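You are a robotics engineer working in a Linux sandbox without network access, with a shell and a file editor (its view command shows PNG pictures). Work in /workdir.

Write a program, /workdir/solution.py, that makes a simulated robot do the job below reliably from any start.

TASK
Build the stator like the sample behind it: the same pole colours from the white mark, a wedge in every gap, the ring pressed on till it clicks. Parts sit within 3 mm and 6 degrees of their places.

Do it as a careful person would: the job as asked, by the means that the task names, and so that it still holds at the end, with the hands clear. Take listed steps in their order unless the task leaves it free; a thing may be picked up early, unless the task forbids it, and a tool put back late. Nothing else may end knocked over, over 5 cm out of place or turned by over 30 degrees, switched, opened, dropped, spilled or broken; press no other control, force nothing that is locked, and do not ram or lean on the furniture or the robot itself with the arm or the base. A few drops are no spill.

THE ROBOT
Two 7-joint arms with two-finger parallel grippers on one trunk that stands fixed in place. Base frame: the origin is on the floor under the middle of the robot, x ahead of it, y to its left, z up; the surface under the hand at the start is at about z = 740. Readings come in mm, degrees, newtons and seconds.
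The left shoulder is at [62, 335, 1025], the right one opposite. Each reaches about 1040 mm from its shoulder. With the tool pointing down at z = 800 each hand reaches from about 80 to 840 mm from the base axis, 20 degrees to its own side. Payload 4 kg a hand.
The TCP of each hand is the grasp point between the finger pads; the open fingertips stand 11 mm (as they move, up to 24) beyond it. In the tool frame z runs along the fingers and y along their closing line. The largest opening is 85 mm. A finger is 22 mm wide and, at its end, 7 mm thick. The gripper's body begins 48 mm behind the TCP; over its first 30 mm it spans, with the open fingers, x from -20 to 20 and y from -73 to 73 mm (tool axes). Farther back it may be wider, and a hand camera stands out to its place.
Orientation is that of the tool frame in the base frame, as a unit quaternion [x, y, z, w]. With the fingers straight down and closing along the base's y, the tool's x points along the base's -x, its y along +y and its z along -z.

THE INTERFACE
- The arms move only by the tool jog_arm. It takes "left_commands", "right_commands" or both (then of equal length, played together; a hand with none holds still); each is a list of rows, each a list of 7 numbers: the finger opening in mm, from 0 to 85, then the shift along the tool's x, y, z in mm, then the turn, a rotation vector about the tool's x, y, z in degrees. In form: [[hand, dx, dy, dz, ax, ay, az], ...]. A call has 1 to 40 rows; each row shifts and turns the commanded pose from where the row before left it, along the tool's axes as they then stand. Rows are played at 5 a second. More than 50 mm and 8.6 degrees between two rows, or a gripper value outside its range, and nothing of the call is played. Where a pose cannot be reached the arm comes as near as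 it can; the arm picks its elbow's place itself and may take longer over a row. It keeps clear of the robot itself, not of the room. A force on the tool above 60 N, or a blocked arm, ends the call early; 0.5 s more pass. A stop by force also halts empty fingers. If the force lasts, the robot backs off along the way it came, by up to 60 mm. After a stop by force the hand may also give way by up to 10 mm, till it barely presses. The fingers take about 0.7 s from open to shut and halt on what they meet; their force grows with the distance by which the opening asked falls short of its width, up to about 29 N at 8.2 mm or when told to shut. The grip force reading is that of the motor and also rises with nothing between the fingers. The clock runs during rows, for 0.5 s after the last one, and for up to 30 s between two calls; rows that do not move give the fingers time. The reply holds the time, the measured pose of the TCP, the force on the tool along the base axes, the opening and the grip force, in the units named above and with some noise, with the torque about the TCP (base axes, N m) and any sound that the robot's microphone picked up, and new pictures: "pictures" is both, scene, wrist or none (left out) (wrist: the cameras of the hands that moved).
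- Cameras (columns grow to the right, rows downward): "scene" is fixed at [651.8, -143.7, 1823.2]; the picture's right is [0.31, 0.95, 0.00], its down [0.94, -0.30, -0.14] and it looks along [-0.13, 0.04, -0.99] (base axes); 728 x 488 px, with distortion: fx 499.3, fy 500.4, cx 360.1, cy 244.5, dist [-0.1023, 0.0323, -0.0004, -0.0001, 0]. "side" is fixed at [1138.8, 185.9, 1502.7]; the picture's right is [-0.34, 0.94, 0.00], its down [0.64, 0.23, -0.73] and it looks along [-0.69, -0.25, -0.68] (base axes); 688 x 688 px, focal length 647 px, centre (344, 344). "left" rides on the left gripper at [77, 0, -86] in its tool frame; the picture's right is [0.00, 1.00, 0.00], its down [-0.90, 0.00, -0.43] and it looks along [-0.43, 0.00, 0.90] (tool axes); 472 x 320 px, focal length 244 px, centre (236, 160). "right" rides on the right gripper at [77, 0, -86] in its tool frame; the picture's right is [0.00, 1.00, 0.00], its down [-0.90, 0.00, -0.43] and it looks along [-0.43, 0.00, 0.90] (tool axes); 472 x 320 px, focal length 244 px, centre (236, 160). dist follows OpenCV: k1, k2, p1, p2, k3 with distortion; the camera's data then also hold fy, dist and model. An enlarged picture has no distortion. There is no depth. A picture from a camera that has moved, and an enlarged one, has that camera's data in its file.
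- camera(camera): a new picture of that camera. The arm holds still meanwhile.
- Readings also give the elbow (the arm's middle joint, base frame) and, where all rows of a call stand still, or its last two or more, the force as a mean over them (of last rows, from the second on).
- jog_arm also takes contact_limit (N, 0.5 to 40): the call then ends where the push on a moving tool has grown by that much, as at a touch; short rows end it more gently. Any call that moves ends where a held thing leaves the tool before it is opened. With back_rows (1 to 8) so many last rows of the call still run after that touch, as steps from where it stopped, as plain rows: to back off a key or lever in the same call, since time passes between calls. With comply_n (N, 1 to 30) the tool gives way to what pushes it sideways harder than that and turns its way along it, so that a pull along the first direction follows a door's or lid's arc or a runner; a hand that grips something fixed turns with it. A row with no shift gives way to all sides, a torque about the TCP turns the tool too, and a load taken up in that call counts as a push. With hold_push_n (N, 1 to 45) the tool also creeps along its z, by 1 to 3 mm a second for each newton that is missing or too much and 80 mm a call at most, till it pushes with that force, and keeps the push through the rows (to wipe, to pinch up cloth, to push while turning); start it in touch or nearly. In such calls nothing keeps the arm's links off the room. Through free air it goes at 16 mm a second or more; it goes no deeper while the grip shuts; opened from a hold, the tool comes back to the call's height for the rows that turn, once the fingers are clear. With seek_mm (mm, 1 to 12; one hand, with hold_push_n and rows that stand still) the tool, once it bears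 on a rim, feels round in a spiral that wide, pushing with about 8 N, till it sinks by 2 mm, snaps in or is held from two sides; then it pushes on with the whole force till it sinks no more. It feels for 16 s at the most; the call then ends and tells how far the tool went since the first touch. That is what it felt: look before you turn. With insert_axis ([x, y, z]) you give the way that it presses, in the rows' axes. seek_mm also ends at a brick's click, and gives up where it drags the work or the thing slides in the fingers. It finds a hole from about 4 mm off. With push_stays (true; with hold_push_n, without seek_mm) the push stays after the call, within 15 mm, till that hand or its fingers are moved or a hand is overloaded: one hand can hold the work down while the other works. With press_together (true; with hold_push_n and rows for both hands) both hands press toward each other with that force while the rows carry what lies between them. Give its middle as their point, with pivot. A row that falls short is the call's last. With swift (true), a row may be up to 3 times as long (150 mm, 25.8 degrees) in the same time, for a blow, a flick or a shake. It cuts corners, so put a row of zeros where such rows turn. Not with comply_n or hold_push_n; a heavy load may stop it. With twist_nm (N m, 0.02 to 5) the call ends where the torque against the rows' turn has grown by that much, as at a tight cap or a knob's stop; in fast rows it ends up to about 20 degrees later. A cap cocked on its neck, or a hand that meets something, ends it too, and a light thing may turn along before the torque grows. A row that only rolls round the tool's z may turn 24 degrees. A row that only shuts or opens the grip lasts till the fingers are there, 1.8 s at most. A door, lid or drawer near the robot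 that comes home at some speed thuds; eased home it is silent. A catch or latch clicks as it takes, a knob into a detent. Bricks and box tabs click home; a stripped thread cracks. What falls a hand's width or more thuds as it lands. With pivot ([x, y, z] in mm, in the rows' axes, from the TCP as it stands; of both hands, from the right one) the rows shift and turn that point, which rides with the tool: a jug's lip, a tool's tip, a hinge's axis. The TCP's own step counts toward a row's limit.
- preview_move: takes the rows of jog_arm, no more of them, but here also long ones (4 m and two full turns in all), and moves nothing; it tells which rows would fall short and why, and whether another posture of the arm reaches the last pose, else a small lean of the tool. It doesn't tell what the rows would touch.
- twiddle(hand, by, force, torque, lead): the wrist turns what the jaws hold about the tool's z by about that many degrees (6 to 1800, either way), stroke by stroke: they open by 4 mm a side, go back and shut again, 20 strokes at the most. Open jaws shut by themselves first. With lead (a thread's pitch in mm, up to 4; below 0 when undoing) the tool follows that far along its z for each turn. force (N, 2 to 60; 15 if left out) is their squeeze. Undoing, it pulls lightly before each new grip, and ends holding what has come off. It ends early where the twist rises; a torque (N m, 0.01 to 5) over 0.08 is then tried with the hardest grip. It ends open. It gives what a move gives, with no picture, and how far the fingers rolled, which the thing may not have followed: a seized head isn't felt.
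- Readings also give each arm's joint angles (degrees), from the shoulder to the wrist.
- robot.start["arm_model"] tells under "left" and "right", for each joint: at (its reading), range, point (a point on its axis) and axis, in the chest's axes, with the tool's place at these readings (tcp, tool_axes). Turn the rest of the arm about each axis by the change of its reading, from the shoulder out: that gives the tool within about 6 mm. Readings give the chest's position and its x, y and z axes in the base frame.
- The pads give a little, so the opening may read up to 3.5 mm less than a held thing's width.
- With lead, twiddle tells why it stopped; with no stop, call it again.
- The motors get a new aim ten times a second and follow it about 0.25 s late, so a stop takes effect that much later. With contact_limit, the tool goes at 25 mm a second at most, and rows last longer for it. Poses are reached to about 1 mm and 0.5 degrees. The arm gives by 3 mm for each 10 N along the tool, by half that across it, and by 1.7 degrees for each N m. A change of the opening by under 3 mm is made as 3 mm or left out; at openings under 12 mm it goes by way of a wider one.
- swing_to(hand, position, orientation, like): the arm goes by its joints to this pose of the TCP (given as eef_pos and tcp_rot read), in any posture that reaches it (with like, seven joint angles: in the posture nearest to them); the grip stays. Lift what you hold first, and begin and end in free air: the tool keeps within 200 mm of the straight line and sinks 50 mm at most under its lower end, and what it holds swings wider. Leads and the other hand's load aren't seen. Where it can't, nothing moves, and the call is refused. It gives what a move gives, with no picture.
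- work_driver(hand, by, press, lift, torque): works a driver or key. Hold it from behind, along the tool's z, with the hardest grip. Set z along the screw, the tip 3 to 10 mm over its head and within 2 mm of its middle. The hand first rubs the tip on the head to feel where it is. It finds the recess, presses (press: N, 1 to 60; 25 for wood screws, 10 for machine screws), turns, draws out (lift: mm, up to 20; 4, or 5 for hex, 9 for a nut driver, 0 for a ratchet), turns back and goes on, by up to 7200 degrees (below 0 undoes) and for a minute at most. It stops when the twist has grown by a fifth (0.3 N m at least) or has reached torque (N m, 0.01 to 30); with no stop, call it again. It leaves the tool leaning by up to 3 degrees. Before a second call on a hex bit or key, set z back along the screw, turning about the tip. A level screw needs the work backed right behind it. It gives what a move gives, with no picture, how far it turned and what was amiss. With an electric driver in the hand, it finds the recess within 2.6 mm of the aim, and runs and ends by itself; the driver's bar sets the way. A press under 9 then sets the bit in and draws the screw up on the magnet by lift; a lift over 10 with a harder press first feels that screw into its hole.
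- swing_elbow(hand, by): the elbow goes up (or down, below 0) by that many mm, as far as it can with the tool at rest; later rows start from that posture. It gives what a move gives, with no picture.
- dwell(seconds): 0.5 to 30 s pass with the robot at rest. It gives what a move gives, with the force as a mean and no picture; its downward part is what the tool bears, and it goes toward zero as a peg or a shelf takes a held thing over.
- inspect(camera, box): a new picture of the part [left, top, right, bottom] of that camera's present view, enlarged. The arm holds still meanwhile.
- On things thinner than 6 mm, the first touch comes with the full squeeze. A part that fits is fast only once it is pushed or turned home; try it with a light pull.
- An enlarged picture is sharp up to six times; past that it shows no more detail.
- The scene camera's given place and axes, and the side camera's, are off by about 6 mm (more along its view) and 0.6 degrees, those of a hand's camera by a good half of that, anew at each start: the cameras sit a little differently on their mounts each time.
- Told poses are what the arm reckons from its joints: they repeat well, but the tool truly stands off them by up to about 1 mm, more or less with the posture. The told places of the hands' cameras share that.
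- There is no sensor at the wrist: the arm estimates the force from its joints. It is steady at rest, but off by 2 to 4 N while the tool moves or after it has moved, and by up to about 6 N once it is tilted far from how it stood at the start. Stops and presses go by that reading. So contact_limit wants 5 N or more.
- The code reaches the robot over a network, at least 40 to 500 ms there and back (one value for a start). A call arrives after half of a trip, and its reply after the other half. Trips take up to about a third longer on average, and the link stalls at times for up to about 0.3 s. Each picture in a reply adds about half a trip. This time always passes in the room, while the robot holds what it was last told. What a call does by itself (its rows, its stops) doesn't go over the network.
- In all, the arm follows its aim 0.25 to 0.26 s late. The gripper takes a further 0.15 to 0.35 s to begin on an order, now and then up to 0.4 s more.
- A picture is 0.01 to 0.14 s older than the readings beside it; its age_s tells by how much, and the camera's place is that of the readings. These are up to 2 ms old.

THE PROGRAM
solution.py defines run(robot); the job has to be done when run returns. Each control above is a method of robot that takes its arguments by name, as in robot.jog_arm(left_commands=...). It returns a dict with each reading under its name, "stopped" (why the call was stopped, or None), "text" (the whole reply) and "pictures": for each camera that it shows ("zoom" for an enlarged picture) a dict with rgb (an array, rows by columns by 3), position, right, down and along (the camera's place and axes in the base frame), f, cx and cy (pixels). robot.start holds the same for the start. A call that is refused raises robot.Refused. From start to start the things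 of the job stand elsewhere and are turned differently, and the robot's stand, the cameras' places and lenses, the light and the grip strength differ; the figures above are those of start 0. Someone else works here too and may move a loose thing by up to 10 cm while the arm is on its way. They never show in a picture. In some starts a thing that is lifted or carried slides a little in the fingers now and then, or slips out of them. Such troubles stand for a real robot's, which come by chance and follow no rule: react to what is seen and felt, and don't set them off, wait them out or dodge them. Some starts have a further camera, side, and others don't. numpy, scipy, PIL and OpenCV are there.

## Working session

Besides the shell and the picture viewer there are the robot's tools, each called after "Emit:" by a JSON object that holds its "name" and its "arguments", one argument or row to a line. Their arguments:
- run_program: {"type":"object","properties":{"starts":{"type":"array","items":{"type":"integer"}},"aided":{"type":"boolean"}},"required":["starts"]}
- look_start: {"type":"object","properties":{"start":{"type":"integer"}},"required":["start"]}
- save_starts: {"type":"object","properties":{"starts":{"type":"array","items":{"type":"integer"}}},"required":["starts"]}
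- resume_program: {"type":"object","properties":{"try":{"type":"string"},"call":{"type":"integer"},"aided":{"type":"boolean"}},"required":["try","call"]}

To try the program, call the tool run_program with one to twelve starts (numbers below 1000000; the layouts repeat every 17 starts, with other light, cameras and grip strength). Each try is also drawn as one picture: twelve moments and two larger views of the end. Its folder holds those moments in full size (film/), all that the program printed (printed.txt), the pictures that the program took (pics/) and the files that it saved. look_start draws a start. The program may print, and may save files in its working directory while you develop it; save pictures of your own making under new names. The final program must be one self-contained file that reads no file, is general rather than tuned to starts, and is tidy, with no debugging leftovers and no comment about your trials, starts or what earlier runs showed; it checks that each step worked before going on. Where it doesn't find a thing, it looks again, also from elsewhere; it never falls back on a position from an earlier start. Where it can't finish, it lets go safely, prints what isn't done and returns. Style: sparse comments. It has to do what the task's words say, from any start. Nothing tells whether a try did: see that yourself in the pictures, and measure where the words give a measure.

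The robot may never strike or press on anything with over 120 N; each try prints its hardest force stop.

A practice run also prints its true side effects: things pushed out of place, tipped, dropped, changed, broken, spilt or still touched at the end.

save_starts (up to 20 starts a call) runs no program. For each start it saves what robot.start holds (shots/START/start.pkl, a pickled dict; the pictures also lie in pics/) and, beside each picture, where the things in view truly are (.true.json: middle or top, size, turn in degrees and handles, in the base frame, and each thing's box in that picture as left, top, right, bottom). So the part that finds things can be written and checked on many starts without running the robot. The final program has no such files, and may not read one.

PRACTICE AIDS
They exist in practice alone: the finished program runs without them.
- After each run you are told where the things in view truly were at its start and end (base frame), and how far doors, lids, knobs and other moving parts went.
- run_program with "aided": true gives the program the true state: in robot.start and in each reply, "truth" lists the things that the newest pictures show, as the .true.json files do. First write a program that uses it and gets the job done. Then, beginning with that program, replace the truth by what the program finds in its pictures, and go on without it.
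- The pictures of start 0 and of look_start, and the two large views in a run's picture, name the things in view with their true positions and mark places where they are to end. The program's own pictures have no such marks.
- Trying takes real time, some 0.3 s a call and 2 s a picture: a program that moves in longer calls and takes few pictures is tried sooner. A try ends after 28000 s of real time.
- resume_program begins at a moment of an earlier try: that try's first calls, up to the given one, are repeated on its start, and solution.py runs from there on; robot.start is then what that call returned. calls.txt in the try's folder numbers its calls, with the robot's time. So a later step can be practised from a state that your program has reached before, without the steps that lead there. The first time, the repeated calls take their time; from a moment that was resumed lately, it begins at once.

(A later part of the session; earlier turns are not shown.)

```bash
cd /workdir && cat src/c_arm.py src/d_plan.py src/dbg.py src/x_drop.py src/x_resume.py
```

```text
# ---------------------------------------------------------------- arms

FLIP = np.diag([-1.0, 1.0, -1.0, 1.0])
LENS = frame((77, 0, -86), (0, -25.5, 0)) @ spin(90)      # hand camera in the tool frame
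UPPER_ARM, FOREARM, WRIST, REACH = 421.0, 315.0, 309.5, 727.0
HOME_JOINTS = [-50.0, 13.0, 0.0, 105.0, 0.0, 63.0, 85.0]


def tool(p, yaw, pitch=0.0):
    """Tool pointing down; at yaw 0 its camera is on the robot's side, and pitch swings the camera up."""
    return spin(yaw, p) @ FLIP @ frame(turn=(0, pitch, 0))


def yaw_and_lean(T):
    axis = np.cross(-UP, T[:3, 2])
    lean = unit(axis) * np.degrees(np.arctan2(np.linalg.norm(axis), -T[2, 2]))
    return yaw_of(frame(turn=-lean) @ T @ FLIP), lean


class Arm:
    def __init__(self, robot, side):
        self.robot, self.side = robot, side
        self.sign = 1 if side == 'left' else -1
        self.shoulder = np.array(robot.start['chest position']) + robot.start['arm_model'][side]['point'][1]
        self.mount = np.eye(4)
        self.home = tool((300, 630 * self.sign, 980), 150 * self.sign)
        self.opening = 85.0
        self.heard = []
        self.load = None
        self.read(robot.start)
        self.resync()

    def read(self, reply):
        self.reply = reply
        self.pose = frame(reply[self.side + '_eef_pos'], Rotation.from_quat(reply[self.side + '_tcp_rot']).as_rotvec(degrees=True))
        self.force = np.array(reply[self.side + '_contact_force'])
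        self.width = reply[self.side + '_grip_width']
        self.heard += [line for line in reply['text'].split('\n') if line.startswith('heard')]

    def resync(self):
        """Takes the pose read for the one commanded."""
        rough = self.sign * (165 - self.reply[self.side + '_joint angles'][6]) + bearing(self.wrist(self.pose))
        self.aim, self.yaw = self.pose, rough + wrap(yaw_and_lean(self.pose)[0] - rough)

    def wrist(self, T):
        return carry(T, (0, 0, -WRIST)) - self.shoulder

    def forearm(self, T):
        """Its direction with the elbow up."""
        wrist = self.wrist(T)
        far, out = np.linalg.norm(wrist), unit(wrist)
        along = min(FOREARM, (FOREARM ** 2 - UPPER_ARM ** 2 + far ** 2) / (2 * far))
        return (out * along - unit(UP - out * out[2]) * np.sqrt(max(FOREARM ** 2 - along ** 2, 0))) / FOREARM

    def twist(self, T):
        """How far the last joint stands from the middle of its range."""
        x, y, _ = self.forearm(T) @ T[:3, :3]
        return wrap(np.degrees(np.arctan2(-y, -x)) - self.sign * 165)

    def wound(self, T):
        """The tool's yaw within the wrist's range."""
        rough = self.sign * 165 + bearing(self.wrist(T)) + self.twist(T)
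        return rough + wrap(yaw_and_lean(T)[0] - rough)

    def strain(self, T):
        """How ill a pose suits the arm; infinite out of its range."""
        if T[2, 2] > -0.55 or (far := np.linalg.norm(self.wrist(T))) > REACH:
            return np.inf
        forearm, twist = self.forearm(T), abs(self.twist(T))
        bend = unit(self.wrist(T)[:2]) @ (forearm[:2] * -T[2, 2] + T[:2, 2] * forearm[2])
        if twist > 160 or bend < 0.1 or forearm @ T[:3, 2] < -0.4:
            return np.inf
        return (max(0, far - 690) / 20) ** 2 + (max(0, twist - 115) / 20) ** 2 + (max(0, 0.35 - bend) / 0.15) ** 2 + (tilt_of(T) / 20) ** 2

    def unwind(self):
        """At home, swings the arm into its usual posture if the shoulder is wound over."""
        joints = self.reply[self.side + '_joint angles']
        if joints[1] < 0 or abs(joints[0]) > 100:
            try:
                self.read(self.robot.swing_to(hand=self.side, position=self.home[:3, 3].tolist(), like=HOME_JOINTS,
                                              orientation=Rotation.from_matrix(self.home[:3, :3]).as_quat().tolist()))
            except self.robot.Refused:
                print('   unwind refused')  #D
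                return
            print('   unwound', joints, self.reply[self.side + '_joint angles'])  #D
            self.resync()

    def can(self, *targets):
        rows = [[float(v) for v in row] for row, _, _ in self.rows(targets, 300, 45)]
        try:
            text = self.robot.preview_move(**{self.side + '_commands': rows})['text']
            if 'short' in text: print('   preview', text[:200], self.reply[self.side + '_joint angles'])  #D
            return 'short' not in text
        except self.robot.Refused:
            return True

    def reachable(self, T):
        """T, drawn level towards the shoulder till it lies within reach."""
        wrist = self.wrist(T)
        over = np.hypot(*wrist[:2]) - np.sqrt((REACH + 3) ** 2 - wrist[2] ** 2)
        return shifted(T, -heading(bearing(wrist)) * max(over, 0))

    def rows(self, targets, step, turn, start=None):
        rows, here, yaw = [], self.aim if start is None else start, self.yaw
        for target in targets:
            lean, (end_yaw, end_lean) = yaw_and_lean(here)[1], yaw_and_lean(target)
            end_yaw = yaw + wrap(end_yaw - yaw) if abs(wrap(end_yaw - yaw)) < 10 and abs(self.twist(target)) > 160 else self.wound(target)
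            p, way = here[:3, 3], target[:3, 3] - here[:3, 3]
            angle = np.hypot(end_yaw - yaw, np.linalg.norm(end_lean - lean))
            n = int(np.ceil(max(np.linalg.norm(way) / step, angle / turn, 1e-6)))
            for t in np.arange(1, n + 1) / n:
                y = yaw + t * (end_yaw - yaw)
                there = frame(p + t * way, lean + t * (end_lean - lean)) @ spin(y) @ FLIP
                change = inv(here) @ there
                rows.append(([self.opening, *change[:3, 3], *turn_of(change)], there, y))
                here = there
            yaw = end_yaw
        return rows

    def jog(self, rows, **options):
        try:
            self.read(self.robot.jog_arm(**{self.side + '_commands': [[float(v) for v in r] for r in rows]}, **options))
        except self.robot.Refused as refusal:
            raise Trouble('a move of the %s arm was refused: %s' % (self.side, refusal))
        return not self.reply['stopped'] and 'short by' not in self.reply['text']

    def still(self, n):
        return [[self.opening] + [0] * 6] * n

    def move(self, *targets, opening=None, step=45.0, turn=7.5, rest=0, **options):
        """Goes through the targets; False if the arm stopped or fell short on the way."""
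        if opening is not None:
            self.opening = opening
        plan = self.rows(targets, step, turn)
        for first in range(0, len(plan), 36):
            part = plan[first:first + 36]
            last = first + 36 >= len(plan)
            if not self.jog([row for row, _, _ in part] + self.still(rest * last), **options):
                self.resync()
                return False
            _, self.aim, self.yaw = part[-1]
        return True

    def rise(self, height):
        """Goes straight up into free air, where the pose read is the one commanded."""
        self.move(self.reachable(raised(self.aim, height)), step=15, rest=2)
        self.resync()

    def grip(self, opening, rest=3):
        self.opening = opening
        self.jog(self.still(rest))
        return self.width

    def release(self, opening):
        self.load = None
        self.grip(opening)
        self.rise(30)

    def look(self, points, margin):
        """A picture of the hand camera, enlarged to the given points."""
        wide = View(self.robot.start['pictures'][self.side])
        wide.T = self.pose @ LENS @ self.mount
        uv, size = wide.project(points), np.array(wide.rgb.shape[1::-1])
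        pad = margin * wide.scale(points).max()
        low, high = (uv.min(0) - pad).clip(0, size), (uv.max(0) + pad).clip(0, size)
        half = size / 2 * np.clip(((high - low) / size).max(), 1 / 6, 1)
        middle = ((low + high) / 2).clip(half, size - half)
        reply = self.robot.inspect(camera=self.side, box=[int(round(v)) for v in (*(middle - half), *(middle + half))])
        self.truth = reply.get('truth', [])  #D
        view = View(reply['pictures']['zoom'])
        view.told = shifted(view.told, (self.pose - view.told @ inv(LENS))[:3, 3])     # tied to the tool's own reading
        view.T = view.told @ self.mount
        view.truth = dict(truth=self.truth, width=self.width, load=self.load and (self.load.kind, self.load.hold))  #D
        view.screens = [(hand_shape(self.width), self.pose)]
        return view


# ---------------------------------------------------------------- planning

class Grip:
    """A tool pose in a part's frame, and the part's width between the fingers."""

    def __init__(self, T, width, spare, cost):
        self.T, self.width, self.opening, self.cost = T, width, min(width + spare, 85), cost


def seating_grips(kind):
    """The ways to hold an upright part that let it be put in its seat."""
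    if kind == 'ring':
        ways = [((s * TAB_R, 0, TAB_TOP - 9.5), 90, TAB_T, 16, 1.0) for s in (1, -1)]
        ways += [((s * (TAB_R + 2.5), 0, TAB_TOP - 15), 0, TAB_W, 14, 0.0) for s in (1, -1)]
    elif kind == 'wedge':
        ways = [((1.45, -3.3 * s, WEDGE_H - 15), 30 * s, 23.2, 15, 0.0) for s in (1, -1)]
        ways += [((0, 0, WEDGE_H - 15), 90, WEDGE_L, 14, 1.5)]
    else:
        ways = [((0, 0, POLE_H - 11.3), 90, POLE_T, 18, 0.0)]
    return [Grip(tool(tip + UP * 11 * abs(np.sin(np.radians(pitch))), yaw + flip, pitch) @ frame((0, 0, -fingertip(width))),
                 width, spare, cost + (min(pitch, 0) / 25) ** 2)
            for tip, yaw, width, spare, cost in ways for flip in (0, 180) for pitch in (0, 8, -8, 16, -16, 24, -24, 32, -32, 40)]


def free_grips(kind, P, floor):
    """The ways to take a part from above, however it stands or lies."""
    if kind == 'ring':
        return seating_grips(kind)
    shape, found = shape_of(kind), []
    pinches = [(60.2, 0), (-60.2, 0), (0, 1), (30.6, 2), (-30.6, 2)] if kind == 'wedge' else [(90, 0), (0, 0.5)]
    for axis, cost in [(heading(a), cost) for a, cost in pinches] + [(UP, 1)]:
        y, span = P[:3, :3] @ axis, shape.corners @ axis
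        width, middle = np.ptp(span), shape.middle + axis * ((span.max() + span.min()) / 2 - shape.middle @ axis)
        if abs(y[2]) > 0.65:
            continue
        for flip, pitch, depth in itertools.product((1, -1), range(-55, 56, 11), (10, -2)):
            T, down = np.eye(4), unit(y * y[2] - UP)
            T[:3, :3] = np.array([np.cross(y, down) * flip, y * flip, down]).T
            T = T @ frame(turn=(0, pitch, 0))
            T[:3, 3] = carry(P, middle - UP * 12 * (T[:3, 2] @ P[:3, 2])) + T[:3, 2] * (depth - fingertip(width))
            sunk = max(0, max(floor, shape.foot(P) - 3) + 1.5 - carry(T, hand_points(width + 7))[:, 2].min())
            T = shifted(T, down * sunk / down[2])
            pinched = carry(inv(T) @ P, shape.points)
            pinched = pinched[(abs(pinched[:, 0]) < 11) & (pinched[:, 2] < fingertip(width)), 1]
            if len(pinched) and np.ptp(pinched) > width - 3:
                found.append(Grip(inv(P) @ T, width, 14, cost + (depth < 0) * 4 + 20 * y[2] ** 2))
    return found


@functools.cache
def hand_points(opening):
    """Points over the outside of the fingers, the gripper, its camera and the wrist."""
    w, tip = opening / 2, fingertip(opening)
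    boxes = [((-11, 0, 11), (s * w, s * (w + 7.5)), (tip, tip - 12, tip - 24)) for s in (1, -1)]
    boxes += [((-14, 14), (s * w, s * (w + 12), s * (w + 22)), (tip - 26, -25)) for s in (1, -1)]
    boxes += [((-38, -20, 20, 38), range(-73, 74, 18), (-48, -85)), ((45, 60, 80, 103), (-24, 0, 24), (-63, -90, -112))]
    return np.vstack([np.stack(np.meshgrid(*box), -1).reshape(-1, 3) for box in boxes] + [circle(45, z, 45) for z in range(-120, -300, -35)])


def clearance(points, posts, floor):
    """The least distance of the points from the floor and from posts (x, y, radius, top)."""
    posts = np.reshape(posts, (-1, 4))
    beside = np.linalg.norm(points[:, None, :2] - posts[:, :2], axis=2) - posts[:, 2]
    return min(np.maximum(beside, points[:, 2:] - posts[:, 3]).min(initial=np.inf), points[:, 2].min() - floor)


def crowding(T, opening, posts, bodies, floor):
    points = carry(T, hand_points(opening))
    room = clearance(points, posts, -np.inf)
    fixed = min([shape.distance(pose, points) for shape, pose in bodies] + [np.inf])
    if room < -4 or fixed < 0 or points[:, 2].min() < floor:
        return np.inf
    return (max(0, 7 - min(room, fixed + 3)) / 3) ** 2


def viewpoints(arm, target, distance, posts):
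    """Tool poses that aim the hand camera at the target: (strain, pose, bearing of the eye, slant)."""
    axis = heading(bearing(arm.shoulder - target) + 90)
    found = []
    for lean in range(-16, 50, 8):
        for yaw in range(0, 360, 15):
            T = frame(turn=axis * lean) @ tool((0, 0, 0), yaw)
            eye = T @ LENS
            for extra in range(0, 100, 24):
                Q = shifted(T, target - eye[:3, 2] * (distance + extra) - eye[:3, 3])
                if (strain := arm.strain(Q)) < np.inf and clearance(carry(Q, hand_points(85)), posts, SAFE_Z) > 10:
                    found.append((strain + extra / 12, Q, bearing(-eye[:3, 2]), tilt_of(eye)))
                    break
    return found


DBG = [0]
SAID = []
out = print
def print(*a):
    with open('log.txt', 'a') as f: out(*a, file=f)
def draw(view, items, name):
    im = cv2.resize(view.rgb[:, :, ::-1], None, fx=2, fy=2, interpolation=cv2.INTER_CUBIC)
    for shape, T in items:
        P = carry(T, shape.points)
        seen = view.shows(P, [i for i in items if i[1] is not T]) & shape.facing(T, view.eye)
        for u in view.project(P[seen]) * 2 - .5:
            cv2.circle(im, tuple((u * 8).astype(int).tolist()), 7, (255, 0, 255) if shape is WEDGE else (0, 255, 0), -1, cv2.LINE_AA, 3)
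    DBG[0] += 1
    cv2.imwrite(f'd{DBG[0]:03d}_{name}.jpg', im)
    import pickle; pickle.dump((view.rgb, view.f, view.centre, view.told, view.T, [T for _, T in view.screens], [T for _, T in items], getattr(view, 'truth', None)), open(f'd{DBG[0]:03d}_{name}.pkl', 'wb'))
    print('      ->', DBG[0], name)
def show(T): return np.r_[T[:3, 3], turn_of(T)].round(2).tolist()
def said(A): return [l for l in A.reply['text'].split('\n') if not any(k in l for k in ('eef_pos','tcp_rot','contact_force','moment','grip_','joint ang','elbow','chest','time_s','allow a turn','mean force','truth'))]
def error(arm, kind, P):
    T = [t for t in getattr(arm, 'truth', []) if kind in t['name']]
    if not T: return ''
    c = carry(P, (0, 0, {'wedge': 26, 'ring': 15.5}.get(kind, 33)))
    if tilt_of(P) > 20: c = (carry(P, shape_of(kind).corners).max(0) + carry(P, shape_of(kind).corners).min(0)) / 2
    t = min(T, key=lambda t: np.linalg.norm(t['centre'] - c))
    return 'ERR %s %.0f tilt %s' % ((c - t['centre']).round(1).tolist(), wrap(yaw_of(P) - t['yaw']), t.get('tilt'))


_pick = Job.pick
RNG = []
def dropping_pick(self, arm, kind, P, grip):
    _pick(self, arm, kind, P, grip)
    if not RNG: RNG.extend([np.random.default_rng(int(abs(self.robot.start['left_eef_pos'][0] * 1000 + self.robot.start['right_eef_pos'][1] * 10))), {}])
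    rng, n = RNG
    key = len(self.seated)
    if n.get(key, 0) < 1 and rng.random() < (1 if kind == 'ring' else 0.55):
        way = (self.centre - arm.pose)[:3, 3] * (1, 1, 0)
        by = unit(way) * min(rng.uniform(0, 75), np.linalg.norm(way) - 60)
        arm.move(raised(arm.aim, 95), step=32)
        arm.move(shifted(arm.aim, by), step=32)
        self.check_load(arm)
        arm.grip(min(grip.width + 25, 85))
        print('DROP', kind, arm.pose[:3, 3].round(), arm.heard)
        n[key] = 1
        self.stray, arm.load = kind, None
        raise Trouble('xxx D')
    n[key] = 1
Job.pick = dropping_pick


def resumed(robot, folder, n, seated):
    import pickle
    first_reply = pickle.load(open(f'/workdir/shots/{n}/start.pkl', 'rb'))
    for k in ('arm_model', 'pictures'):
        if not robot.start.get(k): robot.start[k] = first_reply[k]
    st = pickle.load(open(f'/workdir/runs/{folder}/state{seated}.pkl', 'rb'))
    job = Job(robot)
    mount, housing = st.pop('mount'), st.pop('housing')
    for a in job.arms:
        a.mount = mount[a.side]; job.housing[a] = housing[a.side]
    job.__dict__.update(st)
    return job
```

```bash
cd /workdir && sed -n 1,330p src/e_job.py
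```

```text
# ---------------------------------------------------------------- the job

class Load:
    """A part in a hand: its pose in the tool frame, and where it can be stood down."""

    def __init__(self, kind, grip, hold, stand):
        self.kind, self.shape, self.grip, self.hold, self.stand = kind, shape_of(kind), grip, hold, stand


class Job:
    def __init__(self, robot):
        self.robot = robot
        self.arms = [Arm(robot, 'left'), Arm(robot, 'right')]
        self.busy = list(self.arms)       # arms that are not parked
        self.housing = {}                 # its frame as each arm reckons it, x towards the mark
        self.centre = None
        self.sample = None
        self.offset = np.zeros(2)         # from the scene camera's places to the hands'
        self.floor = TABLE_Z
        self.loose = []                   # (kind, place) on the table
        self.failed = []                  # (kind, place, arm) where a part could not be taken
        self.empty = []                   # (kind, place) where there proved to be none
        self.stray = None                 # the kind of a part that may have fallen into the housing
        self.spots = []                   # places where something was seen to stand
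        self.todo = None                  # (kind, seat in the housing's frame)
        self.seated = []

    # ---- getting about

    def posts(self, shrink=0):
        """The sample and the loose parts, as (x, y, radius, top)."""
        posts = []
        if self.sample is not None:
            posts += [(*self.sample, 88, self.floor + 93)]
            posts += [(*(self.sample + heading(a)[:2] * 115), 42, self.floor + 165) for a in range(-75, 76, 15)]
        for kind, place in self.loose:
            if kind == 'ring':
                posts += [(*(place + p[:2]), 12 - shrink, self.floor + TAB_TOP) for p in circle(TAB_R, 0, 15)]
            else:
                posts += [(*place, (15 if kind == 'wedge' else 23) - shrink, self.floor + height_of(kind))]
        return posts

    def built(self, H):
        return [(shape_of(kind), H @ seat) for kind, seat in self.seated]

    def bodies(self, arm):
        H = self.housing[arm]
        return [(HOUSING, H), (BASE, H)] + self.built(H)

    def travel(self, arm, T, opening=None, rest=2):
        """Goes up, across and down to T, with hand and load above everything on the table."""
        if arm not in self.busy:
            self.busy.append(arm)
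        points = np.vstack([hand_points(arm.width), carry(arm.load.hold, arm.load.shape.corners)]) if arm.load else hand_points(85)
        posts, low = self.posts(), min(T[2, 3], arm.aim[2, 3])
        for z in np.arange(low, low + 300, 12):
            way = [arm.reachable(at_height(pose, max(z, pose[2, 3]))) for pose in (arm.aim, T)]
            poses = [pose for _, pose, _ in arm.rows(way[1:], 25, 10, way[0])]
            if all(clearance(carry(pose, points), posts, SAFE_Z) > 8 for pose in poses + way[:1]):
                break
        if gap(way[0], arm.aim)[0] > 3 and opening not in (None, arm.opening):
            self.must(arm, arm.move(way[0], step=30))
        self.must(arm, arm.move(*way, T, opening=opening, step=32 if arm.load else 45, turn=6.5 if arm.load else 8, rest=rest))
        if rest and gap(arm.pose, T)[0] > 2.5:
            print('   off', show(inv(T) @ arm.pose))  #D
            arm.resync()
            self.must(arm, arm.move(T, step=15, rest=rest))

    def must(self, arm, went):
        self.check_load(arm)
        if not went:
            print('   stop', said(arm))  #D
            raise Trouble('the %s arm stopped on its way' % arm.side)

    def check_load(self, arm):
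        if arm.load and arm.width < arm.load.grip.width - 5:
            print('   lost', said(arm), arm.width, (arm.pose - self.picked)[:3, 3], arm.reply['time_s'], arm.heard)  #D
            self.stray, arm.load = arm.load.kind, None
            raise Trouble('the %s slipped out of the fingers' % name(self.stray))

    def park(self, arm):
        self.travel(arm, arm.home, rest=0)
        arm.unwind()
        self.busy.remove(arm)

    def view_from(self, arms, target, distance, side=None, slant=30, twist=None):
        """Takes the hand camera that suits best to a view of the target; returns its arm."""
        options = []
        for arm in arms:
            for cost, T, eye_side, eye_slant in viewpoints(arm, np.array(target, float), distance, self.posts()):
                cost = 0.3 * cost + (0 if slant is None else (eye_slant - slant) / 8) ** 2
                cost += (0 if side is None else wrap(eye_side - side) / 20) ** 2
                cost += abs(arm.wound(T) - arm.yaw) / 200 if twist is None else ((arm.twist(T) - twist) / 15) ** 2
                options.append((cost, arm, T))
        for _, arm, T in sorted(options, key=first)[:12]:
            self.clear_for(arm)
            if arm.can(T):
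                self.travel(arm, T, opening=85)
                return arm
        raise Trouble('no hand camera can be brought to look at %d, %d' % (target[0], target[1]))

    def clear_for(self, arm):
        for other in self.busy[:]:
            if other is not arm:
                self.park(other)

    # ---- looking

    def overviews(self):
        """Views of the table from above, from the scene camera and then from the hands, each with its offset."""
        self.clear_for(None)
        yield Overview(self.robot.camera(camera='scene')['pictures']['scene']), self.offset
        for y in (120, 380):
            for arm in self.arms:
                self.view_from([arm], (620, y * arm.sign, self.floor), 430, slant=15)
                yield Overview(self.robot.camera(camera=arm.side)['pictures'][arm.side]), np.zeros(2)

    def find_stators(self):
        for seen, offset in self.overviews():
            if self.centre is None:
                self.centre = seen.housing()
            if self.centre is not None and (place := seen.sample_stator(self.centre[:2, 3] - offset)) is not None:
                self.sample = place + offset
                return
        raise Trouble('the %s is not to be seen' % ('housing' if self.centre is None else 'sample'))

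    def survey(self, thorough=False):
        """Finds the loose parts."""
        found = []
        for seen, offset in itertools.islice(self.overviews(), None if thorough else 1):
            stators = self.centre[:2, 3] - offset, self.sample - offset
            spots = [(kind, p + offset) for kind in COLOURS + ('wedge', 'ring') for p in seen.parts(kind, *stators, thorough)]
            found += [(kind, p) for kind, p in spots if all(k != kind or apart(p, q) > 30 for k, q in found)]
        self.loose = found
        print('survey', self.offset.round(), self.sample.round(), [(k[0], *p.round().astype(int).tolist()) for k, p in self.loose])  #D

    def align_scene(self):
        """Measures how far the scene camera's places lie off those of the hands."""
        seen, _ = next(self.overviews())
        self.offset = (self.centre - seek(HOUSING, seen.view, [self.centre], 36))[:2, 3]
        self.find_stators()

    def calibrate(self, arm):
        """Measures the housing from several sides, and with it how the hand camera sits."""
        rim, views = carry(self.centre, circle(HOUSING_R, 0)), []
        for twists in ((120, 40, -40, -120), (-80, 0, 80)):
            for twist in twists:
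                self.view_from([arm], self.centre[:3, 3], 225, slant=None, twist=twist * -arm.sign)
                views.append(arm.look(rim, 40))
            for view in views:
                view.T = view.told
            T, share, mount = find_housing(views, self.centre)
            print(arm.side, 'housing', show(T), round(share, 2), 'mount', show(mount))  #D
            if share > 0.6:
                draw(views[0], [(HOUSING, T)], 'cal')  #D
                arm.mount, self.housing[arm] = mount, T
                self.centre, self.floor = T, T[2, 3] - RIM
                return
        raise Trouble('the housing could not be measured')

    def find_housing_mark(self):
        for side in (180, 120, 240, 60, 300, 0):
            arm = self.view_from(self.arms, self.centre[:3, 3] - 15 * UP, 250, side, 48)
            H = self.housing[arm]
            view = arm.look(carry(H, circle(HOUSING_R, -15)), 20)
            angle = find_mark(view, H[:2, 3], H[2, 3], yaw_of(H) + np.arange(0, 360, 60))
            print('mark', angle); draw(view, [(HOUSING, H)], 'mark')  #D
            if angle is not None:
                self.housing = {a: T @ spin(angle - yaw_of(H)) for a, T in self.housing.items()}
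                return
        raise Trouble("the housing's white mark was not found")

    def read_sample(self):
        """The sample's pole colours, anticlockwise from its white mark."""
        rim = self.floor + RIM
        for side in (180, 135, 225, 160, 200, 90, 270):
            arm = self.view_from(self.arms, (*self.sample, rim - 10), 290, side, 43)
            view = arm.look(circle(RING_OUT, rim - 10) + (*self.sample, 0), 45)
            ring, share = find_ring(view, self.sample, 40, rim - RING_SEAT, tabs=False)
            mark = find_mark(view, ring[:2, 3], rim, np.arange(0, 360, 1.0))
            print('sample', show(ring), round(share, 2), mark); draw(view, [(RING, ring)], 'sample')  #D
            if share > 0.4 and mark is not None:
                amounts = pole_colours(view, ring[:2, 3], rim, mark + np.arange(0, 360, 60))
                print(amounts.astype(float).round(2).tolist())  #D
                second, most = np.sort(amounts, 1)[:, 1:].T
                if (most > 0.2).all() and (most > 2 * second).all():
                    self.sample = ring[:2, 3]
                    return [COLOURS[i] for i in amounts.argmax(1)]
        raise Trouble('the sample could not be read')

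    def locate_ring(self, arm, place):
        target = np.array([*place, self.floor + 10])
        self.view_from([arm], target, 250, slant=28)
        view = arm.look(circle(RING_OUT, 0) + target, 35)
        P, merit = find_ring(view, place, 30, self.floor)
        print('  locate ring', show(P), round(merit, 2), error(arm, 'ring', P)); draw(view, [(RING, P)], 'ring')  #D
        return P if merit > 0.6 else None

    def locate(self, arm, kind, place):
        """The pose of the part near the place, from as many looks of the hand camera as it takes to be sure."""
        shape, inside = shape_of(kind), bool(apart(place, self.centre[:2, 3]) < 20)
        if kind == 'ring' and not inside and (P := self.locate_ring(arm, place)) is not None:
            return P
        target = np.array([*place, self.floor + (55 if inside else 28)])
        radius = (100 if kind == 'ring' else 65) if inside else 26
        alike = [T for (k, _), (_, T) in zip(self.seated, self.built(self.housing[arm])) if k == kind]
        views, side = [], None
        for n in range(4):
            self.view_from([arm], target, 170 + 1.5 * max(shape.radius, radius) - 30, side, 18 if inside else 38)
            views.append(arm.look(target + circle(radius + shape.radius - 30, 0, 45), 36))
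            if apart(target, self.centre[:2, 3]) < 210:
                views[-1].screens += self.bodies(arm)
            P, merit, lead = find_part(views, kind, target, radius, self.floor + PLATE_H * inside, alike)
            print('  locate', kind, P is not None and show(P), round(merit, 2), round(lead, 2), P is not None and error(arm, kind, P)); draw(views[-1], [(shape, P)] * (P is not None), 'find')  #D
            if merit < 0.4:
                return None
            sure, side = merit > 0.7 and lead > 0.04 and (n > 0 or upright(P) and not inside), bearing(views[-1].eye - target) + 100
            if kind == 'ring':
                P = turn_ring(views[-1], P)[0]
            if shape is POLE:
                evidence = sum(tail_evidence(view, P) for view in views)
                print('    tail', round(evidence, 2))  #D
                if evidence < 0:
                    P = fit_resting(shape, P @ spin(180), views, [1, 0.6, 0.4])[0]
                if upright(P) and abs(evidence) < 0.45:
                    sure, side = False, side + wrap(yaw_of(P) - side, 180)
            if sure:
                return P
            target, radius = shape.centre(P), 26
        return P if merit > 0.62 else None

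    # ---- handling

    def plan(self, arm, kind, P, ways, goals, seating=False):
        """The best of the grips that takes the part from P to one of the goals, and that goal; None if there is none."""
        tried = sum(k == kind and apart(p, shape_of(kind).centre(P)) < 45 for k, p, _ in self.failed)
        posts, bodies, options = self.posts(5 * max(tried - 1, 0)), self.bodies(arm), []
        for grip in ways:
            T = P @ grip.T
            cost = grip.cost + (arm.strain(T) + arm.strain(raised(T, 95))) / 2
            if cost < np.inf and (cost := cost + crowding(T, grip.opening, posts, bodies, self.floor)) < np.inf:
                for goal in goals:
                    if (strain := arm.strain(goal @ grip.T)) < np.inf:
                        options.append((cost + (strain + arm.strain(raised(goal @ grip.T, 85))) / 2, grip, goal))
        options = [(cost + crowding(goal @ grip.T, grip.opening, posts, bodies * (not seating), self.floor), grip, goal)
                   for cost, grip, goal in sorted(options, key=first)[:600]]
        refused = []
        for cost, grip, goal in sorted(options, key=first):
            if cost == np.inf or len(refused) == 10:
                break
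            if refused.count(grip) < 2:
                self.clear_for(arm)
                if arm.can(raised(P @ grip.T, 95), P @ grip.T, raised(P @ grip.T, 95), raised(goal @ grip.T, 85), goal @ grip.T):
                    print('  plan', arm.side, round(cost, 1), 'w', round(grip.width, 1), 'tilt', round(tilt_of(P @ grip.T)), round(tilt_of(goal @ grip.T)), 'twist', round(arm.twist(P @ grip.T)), round(arm.twist(goal @ grip.T)), 'goal', goal[:3, 3].round(), round(tilt_of(goal)))  #D
                    return grip, goal
                refused.append(grip)
        print('  no plan', arm.side, len(ways), len(options), len(refused))  #D
        return None

    def pick(self, arm, kind, P, grip):
        shape, across = shape_of(kind), (P @ grip.T)[:3, 1]
        back = unit(UP - across * across[2])
        self.travel(arm, shifted(P @ grip.T, 42 * back), opening=grip.opening)
        view = arm.look(carry(P, shape.corners), 15)
        if apart(P[:2, 3], self.centre[:2, 3]) < 210:
            view.screens += self.bodies(arm)
        P, share = fit_resting(shape, P, [view], [2, 1.2, 0.8, 0.5, 0.4])
        cover = 1.0 if kind == 'ring' else Stencil(view, kind, shape.centre(P)).overlap(P)
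        print('  hover', show(P), round(share, 2), round(cover, 2), error(arm, kind, P)); draw(view, [(shape, P)], 'hover')  #D
        if share < 0.4 or cover < 0.5 or share + cover < 1.15:
            raise Trouble('the %s is no longer where it was seen' % name(kind))
        T = P @ grip.T
        went = arm.move(shifted(T, 28 * back), T, step=8, contact_limit=8, rest=1)
        self.must(arm, went or gap(arm.pose, T)[0] < 4)
        width = arm.grip(0, 4)
        print('  grip', went, width, arm.force, show(inv(T) @ arm.pose), arm.reply['time_s'])  #D
        if abs(width - grip.width) > 3.5:
            arm.release(grip.opening)
            raise Trouble('the grip on the %s is not right' % name(kind))
        arm.load = Load(kind, grip, inv(arm.pose) @ P, P)
        self.picked = arm.pose  #D

    def measure(self, arm):
        """Finds how the load sits in the hand; returns the housing's pose in the same picture."""
        load, H = arm.load, self.housing[arm]
        P = arm.pose @ load.hold
        view = arm.look(carry(P, load.shape.corners), 28)
        print('  predicted', error(arm, load.kind, P), arm.reply['time_s'])  #D
        P, merit = find_held(view, load.kind, P, arm.pose, [H @ seat for kind, seat in self.seated if kind == load.kind])
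        screens = [(load.shape, P)] + self.built(H)
        seen, share, _ = fit(HOUSING, H, [view], [1, 1, 0.7, 0.1, 0.1, 0.3], [1, 0.6, 0.4], screens=screens)
        print('  measure', show(inv(arm.pose @ load.hold) @ P), round(merit, 2), 'H', show(inv(H) @ seen), round(share, 2), arm.width, arm.force, error(arm, load.kind, P)); draw(view, [(HOUSING, seen)] + screens, 'held')  #D
        if merit < (0.4 if load.kind == 'ring' else 0.65):
            raise Trouble('it is unclear how the %s sits in the fingers' % name(load.kind))
        load.hold = inv(arm.pose) @ P
        return seen if share > 0.6 else H

    def insert(self, arm, seat):
        """Lowers the load into its seat as far as the fingers can go, and lets go."""
        load = arm.load
        inward, over, engaged = {'wedge': (0.3, 15.5, 46), 'ring': (0, 1, 4.5)}.get(load.kind, (0.4, 2, 28))
        for x, y in ((0, 0), (0, 0), (0.6, 1.2), (0.6, -1.2), (-0.8, 0)):
            for _ in range(3):
                self.travel(arm, at_height(self.housing[arm] @ seat, SAFE_Z + 10) @ inv(load.hold))
                before, H = load.hold, self.measure(arm)
                if max(gap(before, load.hold)) < 4:
                    break
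            goal = H @ seat @ frame((x - inward, y, 0))
            lowest = carry(goal @ inv(load.hold), hand_points(arm.width))[:, 2].min()
            stop = max(2, H[2, 3] + over - lowest)
            self.must(arm, arm.move(at_height(goal, SAFE_Z + 1) @ inv(load.hold), step=4, rest=2))
            print('  entry', show(inv(goal) @ arm.pose @ load.hold))  #D
            arm.resync()
            T = raised(goal, stop) @ inv(load.hold)
            for step, limit in ((3.5, 14), (2, 17), (2, 20)):
                went = arm.move(T, step=step, contact_limit=limit, rest=1)
                print('  down', went, round(stop, 1), show(inv(goal) @ arm.pose @ load.hold), arm.force, arm.width)  #D
                self.check_load(arm)
                if arm.pose[2, 3] - T[2, 3] < max(engaged - stop, 2.5):
                    return arm.release(load.grip.width + 10)
                guided = (0.6 * (arm.pose - T)[:3, 3]).clip(-0.7, 0.7)
                T = at_height(shifted(arm.pose, guided), T[2, 3])
            self.must(arm, arm.move(raised(arm.aim, 15), step=5))
        self.stray = load.kind
        self.todo.sort(key=lambda item: (stage(item[0]), gap(item[1], seat)[0] < 1))
        raise Trouble('the %s does not go in' % name(load.kind))

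    def standing_out(self, arm, kind, seat):
```

```bash
cd /workdir && sed -n 330,620p src/e_job.py
```

```text
    def standing_out(self, arm, kind, seat):
        """How far the part stands over its seat; None if it is not seen there."""
        shape, H = shape_of(kind), self.housing[arm]
        view = arm.look(carry(H @ seat, shape.corners), 15)
        screens = [(HOUSING, H)] + self.built(H)
        results = []
        for height in range(0, 45, 4):
            P, share, _ = fit(shape, raised(H @ seat, height), [view], [0.7, 0.7, 3, 1, 1, 1], [2, 1.2, 0.8, 0.5], screens=screens)
            results.append((share - 0.012 * max(0, (P - H @ seat)[2, 3]), share, P))
            if share > 0.8:
                break
        _, share, P = max(results, key=first)
        print('  seated', show(inv(H @ seat) @ P), round(share, 2), len(results), error(arm, kind, P), said(arm)); draw(view, [(shape, P)] + screens, 'seated')  #D
        there = share > 0.5 and apart(P[:2, 3], (H @ seat)[:2, 3]) < 2.5 and (kind == 'ring' or top_shows(view, kind, P, screens))
        return (P - H @ seat)[2, 3] if there else None

    def settle(self, arm, kind, seat):
        """Checks that the part is home, and pushes it down with the shut fingers if it hangs."""
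        top, T = carry(self.housing[arm] @ seat, UP * height_of(kind)), arm.aim
        T = shifted(T, top - carry(T, UP * fingertip(0)) + UP * 11 * np.sin(np.radians(tilt_of(T))))
        for push in (10, 20, 30, None):
            height = self.standing_out(arm, kind, seat)
            if height is None:
                self.view_from([arm], top, 190, slant=20)
                height = self.standing_out(arm, kind, seat)
            if height is not None and height < {'ring': 5.5, 'wedge': 9}.get(kind, 2.3):
                self.seated.append((kind, seat))
                self.todo = [item for item in self.todo if item[1] is not seat]
                return
            if height is None or push is None or kind == 'ring':
                break
            self.travel(arm, raised(T, max(height + 15, 35)), opening=0)
            arm.move(raised(T, 0.5), step=4, contact_limit=push)
            print('  pushed', push, (arm.pose - T)[:3, 3], arm.force)  #D
            arm.rise(30)
            arm.grip(40)
        self.stray = kind
        raise Trouble('the %s is not in its seat' % name(kind))

    def press_poses(self, arm):
        """Poses for the shut fingers on the ring's tab on the arm's side, the best first."""
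        H = self.housing[arm]
        outward = H[:3, 1] * np.sign(H[1, 1]) * arm.sign
        tab = H[:3, 3] + outward * TAB_R + UP * (TAB_TOP - RING_SEAT)
        options = []
        for direction in (bearing(outward), bearing(arm.shoulder - tab)):
            for lean in range(0, 31, 6):
                for yaw in range(-30, 31, 15):
                    T = frame(tab, heading(direction + 90) * lean) @ tool((0, 0, 0), bearing(-outward) + yaw)
                    T = raised(T @ frame((0, 0, -fingertip(0))), 7 * np.sin(np.radians(lean)))
                    room = ((carry(T, hand_points(0)) - H[:3, 3]) @ outward).min()
                    options.append((arm.strain(raised(T, 30)) + (max(0, 35 - room) / 5) ** 2, T))
        return [T for cost, T in sorted(options, key=first)[:8] if cost < np.inf]

    def press(self):
        """Presses both tabs of the ring at once till it clicks."""
        for arm in self.arms[::-1]:
            T = next((T for T in self.press_poses(arm) if arm.can(raised(T, 30), raised(T, -3))), None)
            if T is None:
                raise Trouble('the %s hand cannot reach the ring' % arm.side)
            print('  press', arm.side, round(tilt_of(T)), round(arm.twist(T)))  #D
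            self.travel(arm, raised(T, 16), opening=0)
        for arm in self.arms:
            arm.move(raised(arm.aim, -13), step=3, contact_limit=8)
            print('  touch', arm.side, arm.pose[:3, 3], arm.force)  #D
        for push in (22, 35):
            reply = self.robot.jog_arm(**{a.side + '_commands': a.still(10) for a in self.arms}, hold_push_n=push)
            for arm in self.arms:
                arm.read(reply)
                print('  push', push, arm.side, arm.pose[:3, 3], arm.force, said(arm))  #D
            if self.locked():
                break
        rows = {a.side + '_commands': [[0.0, *(a.pose[2, :3] * 8), 0, 0, 0]] * 8 + a.still(2) for a in self.arms}
        reply = self.robot.jog_arm(**rows)
        for arm in self.arms:
            arm.read(reply)
            arm.resync()
        if not self.locked():
            raise Trouble('the ring did not click')

    def locked(self):
        return self.todo == [] and any('snap' in sound or 'click' in sound for arm in self.arms for sound in arm.heard)

    def free_spots(self, kind):
        """Places on the bare table, among the things seen on it, that suit both arms."""
        hull = cv2.convexHull(np.float32(self.spots))
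        posts, found = self.posts() + [(*self.centre[:2, 3], 120, self.floor + RIM)], []
        for x in np.arange(-200, 200, 15.0) + self.centre[0, 3]:
            for y in np.arange(-400, 400, 15.0) + self.centre[1, 3]:
                room = clearance(np.array([[x, y, self.floor + 5]]), posts, -np.inf) - shape_of(kind).radius
                if room > 5 and cv2.pointPolygonTest(hull, (x, y), True) >= 0:
                    far = max(apart((x, y), a.shoulder) for a in self.arms)
                    found.append((max(far, 620) - 3 * min(room, 40), (x, y)))
        spots = []
        for _, place in sorted(found, key=first):
            if len(spots) < 5 and all(apart(place, other) > 55 for other in spots):
                spots.append(place)
        return spots

    def set_down(self, arm):
        load, goal = arm.load, arm.load.stand
        self.travel(arm, raised(goal, SAFE_Z + 10 - TABLE_Z) @ inv(load.hold))
        P = arm.pose @ load.hold
        view = arm.look(carry(P, load.shape.corners), 28)
        P, merit = find_held(view, load.kind, P, arm.pose)
        print('  in hand', show(inv(arm.pose @ load.hold) @ P), round(merit, 2), arm.width, error(arm, load.kind, P)); draw(view, [(load.shape, P)], 'inhand')  #D
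        if merit > 0.6:
            load.hold = inv(arm.pose) @ P
        T = goal @ inv(load.hold)
        self.must(arm, arm.move(raised(T, 22), step=20))
        for limit in (6, 12):
            arm.move(raised(T, -4), step=3, contact_limit=limit, rest=1)
            if arm.pose[2, 3] < T[2, 3] + 4:
                break
        print('  set down', show(inv(goal) @ arm.pose @ load.hold), arm.force, round(merit, 2))  #D
        arm.release(load.grip.opening)
        self.loose.insert(0, (load.kind, load.shape.centre(goal)[:2]))

    def handy_rests(self, kind, spots):
        """Lying poses on the spots from which the part is easily stood up."""
        shape, posts, bodies, found = shape_of(kind), self.posts(), self.bodies(self.arms[0]), []
        for roll in {s * r % 360 for r in rests(kind) for s in (1, -1)}:
            P = shape.placed(lying(roll, 0), (0, 0), self.floor)
            ways = [g for g in free_grips(kind, P, self.floor) if g.cost < 3 and max(tilt_of(g.T), tilt_of(P @ g.T)) < 48]
            goals = [spin(yaw, (*spot, 0)) @ P for spot in spots for yaw in range(0, 360, 30)]
            costs = [min([strain + crowding(goal @ g.T, g.opening, posts, bodies, self.floor) for g in ways for arm in self.arms
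                          if (strain := arm.strain(goal @ g.T) + arm.strain(raised(goal @ g.T, 95))) < 20] + [np.inf]) for goal in goals]
            found += [goal for cost, goal in sorted(zip(costs, goals), key=first)[:24] if cost < min(costs) + 4]
        return found

    def rearrange(self, arm, kind, P):
        """Stands the part on a free spot; failing that, lays it there so that it can be stood up next."""
        shape, spots, ways = shape_of(kind), self.free_spots(kind), free_grips(kind, P, self.floor)
        ends = [np.eye(4)] + [shape.turnover] * (kind != 'ring')
        goals = [shape.placed(spin(yaw) @ end, spot, self.floor) for spot in spots for yaw in range(0, 360, 30) for end in ends]
        for last in (kind == 'ring', True):
            for hand in sorted(self.arms, key=lambda a: a is not arm):
                if way := self.plan(hand, kind, P, ways, goals):
                    self.pick(hand, kind, P, way[0])
                    hand.load.stand = way[1]
                    self.set_down(hand)
                    self.failed += [(kind, self.loose[0][1], hand)] * upright(P)
                    return
            if last:
                raise Trouble('the %s cannot be gripped' % name(kind))
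            goals = self.handy_rests(kind, spots)

    def choose(self, kind, seat):
        """The arm and the loose part that suit the seat best."""
        def count(records, place):
            return [record for record in records if record[0] == kind and apart(record[1], place) < 20]

        options, missing = [], sum(k == kind for k, _ in self.todo)
        places = sorted((p for k, p in self.loose if k == kind), key=lambda p: len(count(self.empty, p)))
        places = [self.centre[:2, 3]] + places * (self.stray != kind)
        for rank, place in enumerate(places):
            for arm in self.arms:
                doubt = 60 * (rank == 0) + 30 * (rank > missing) + 40 * len(count(self.empty, place))
                doubt += sum(32 if hand is arm else 12 for _, _, hand in count(self.failed, place))
                at_seat = min(arm.strain(raised(self.housing[arm] @ seat, 60) @ g.T) for g in seating_grips(kind))
                far = apart(place, arm.shoulder)
                options.append((min(at_seat, 30) + (max(0, far - 640) / 30) ** 2 + far / 1000 + doubt, (arm, place)))
        return min(options, key=first)[1]

    def fill(self, kind):
        """Brings a part to one of the open seats of its kind, or to where it is easier to take."""
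        shape, seats = shape_of(kind), [seat for k, seat in self.todo if k == kind]
        arm, place = self.choose(kind, seats[0])
        print(kind, 'to', round(yaw_of(seats[0])), 'by', arm.side, 'from', place.round(), 't', arm.reply['time_s'])  #D
        self.failed.append((kind, place, arm))
        self.stray, H = None, self.housing[arm]
        if apart(place, H[:2, 3]) < 20:
            self.view_from([arm], H[:3, 3], 200, slant=12)
            for seat in seats:
                if self.standing_out(arm, kind, seat) is not None:
                    return self.settle(arm, kind, seat)
        P = self.locate(arm, kind, place)
        if P is None:
            self.empty.append(self.failed.pop())
            raise Trouble('no %s is to be seen at %d, %d' % (name(kind), *place))
        if upright(P) and shape.foot(P) < self.floor + 4:
            self.spots.append(shape.centre(P)[:2])
        self.loose = [(k, p) for k, p in self.loose if k != kind or apart(p, shape.centre(P)) > (25 if upright(P) else 45)]
        for seat in seats * upright(P):
            goals = [H @ seat @ spin(a) for a in (0, 180)[:1 + (kind == 'ring')]]
            if not any(apart(P[:2, 3], goal[:2, 3]) < 2.5 and gap(P, goal)[1] < 5 for goal in goals):
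                way = self.plan(arm, kind, P, seating_grips(kind), goals, seating=True)
                if way is None:
                    continue
                self.pick(arm, kind, P, way[0])
                self.insert(arm, inv(H) @ way[1])
            self.settle(arm, kind, seat)
            break
        else:
            self.rearrange(arm, kind, P)
        self.failed = [record for record in self.failed if record[1] is not place]

    def recover(self):
        """Stands down what a hand holds and takes both hands out of the way."""
        for _ in range(3):
            try:
                for arm in self.arms:
                    if arm.load:
                        self.set_down(arm)
                return self.clear_for(None)
            except Trouble as trouble:
                print('Trying again:', trouble)
        raise Trouble('the hands cannot be cleared')

    def retry(self, step, *args):
        for _ in range(2):
            try:
                return step(*args)
            except Trouble as trouble:
                print('Trying again:', trouble)
                SAID.append(str(trouble))  #D
                self.recover()
        return step(*args)

    def build(self):
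        self.retry(self.find_stators)
        for arm in self.arms:
            self.retry(self.calibrate, arm)
        self.retry(self.align_scene)
        self.retry(self.survey)
        self.spots = list(carry(self.centre, circle(120, 0, 45))[:, :2])
        for colour in COLOURS:
            self.spots += [place for kind, place in self.loose if kind == colour][:2]
        self.retry(self.find_housing_mark)
        colours = self.retry(self.read_sample)
        print(colours)  #D
        self.todo = [(c, spin(60 * k) @ frame((POLE_R, 0, -CORE_TOP))) for k, c in enumerate(colours)]
        self.todo.sort(key=lambda item: -apart((self.housing[self.arms[0]] @ item[1])[:2, 3], self.arms[0].shoulder))
        self.todo += [('wedge', spin(60 * k + 30) @ frame((WEDGE_R, 0, -CORE_TOP))) for k in range(6)]
        self.todo += [('ring', spin(90, (0, 0, -RING_SEAT)))]
        self.assemble()
        self.retry(self.press)

    def assemble(self):
        setbacks = 0
        while self.todo:
            self.dump()  #D
            kind, left = self.stray or self.todo[0][0], len(self.todo)
            for arm in self.arms:
                arm.heard = []
            try:
                self.fill(kind)
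            except Trouble as trouble:
                print('TROUBLE', trouble, [(a.width, a.heard) for a in self.arms]); SAID.append('%d %s' % (max(a.reply['time_s'] for a in self.arms), str(trouble)[4:28]))  #D
                print('Trying again:', trouble)
                self.recover()
                self.retry(self.survey, setbacks % 4 == 3)
                if setbacks % 3 == 2:
                    self.todo.sort(key=lambda item: (stage(item[0]), item[0] == kind))
            setbacks = 0 if len(self.todo) < left else setbacks + 1
            if setbacks > 14:
                raise Trouble('the %s could not be fitted' % name(kind))

    def report(self):
        if self.locked():
            return 'Done: poles and wedges are seated and the ring has clicked.'
        if self.todo is None:
            return 'Not done: no part is fitted.'
        return 'Not done: ' + ', '.join(['fitting a ' + name(kind) for kind, _ in self.todo] + ['locking the ring']) + '.'
    def dump(self):  #D
        import pickle; pickle.dump(dict({k: getattr(self, k) for k in ('floor', 'offset', 'seated', 'todo', 'sample', 'loose', 'spots', 'centre')}, housing={a.side: self.housing[a] for a in self.arms}, mount={a.side: a.mount for a in self.arms}), open('state%d.pkl' % len(self.seated), 'wb'))  #D


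def stage(kind):
    return {'wedge': 1, 'ring': 2}.get(kind, 0)


def name(kind):
    return kind + ' pole' if kind in COLOURS else kind


def run(robot):
    job = Job(robot)
    for step in (job.build, job.recover):
        try:
            step()
        except (Trouble, robot.Refused) as trouble:
            print('Stopped:', trouble)
            out('STOPPED', trouble)  #D
    print(job.report())
    out(job.report()[:90], [s for s in SAID if not s.endswith(" D") and "is to be seen" not in s][:6], len(SAID))  #D
```

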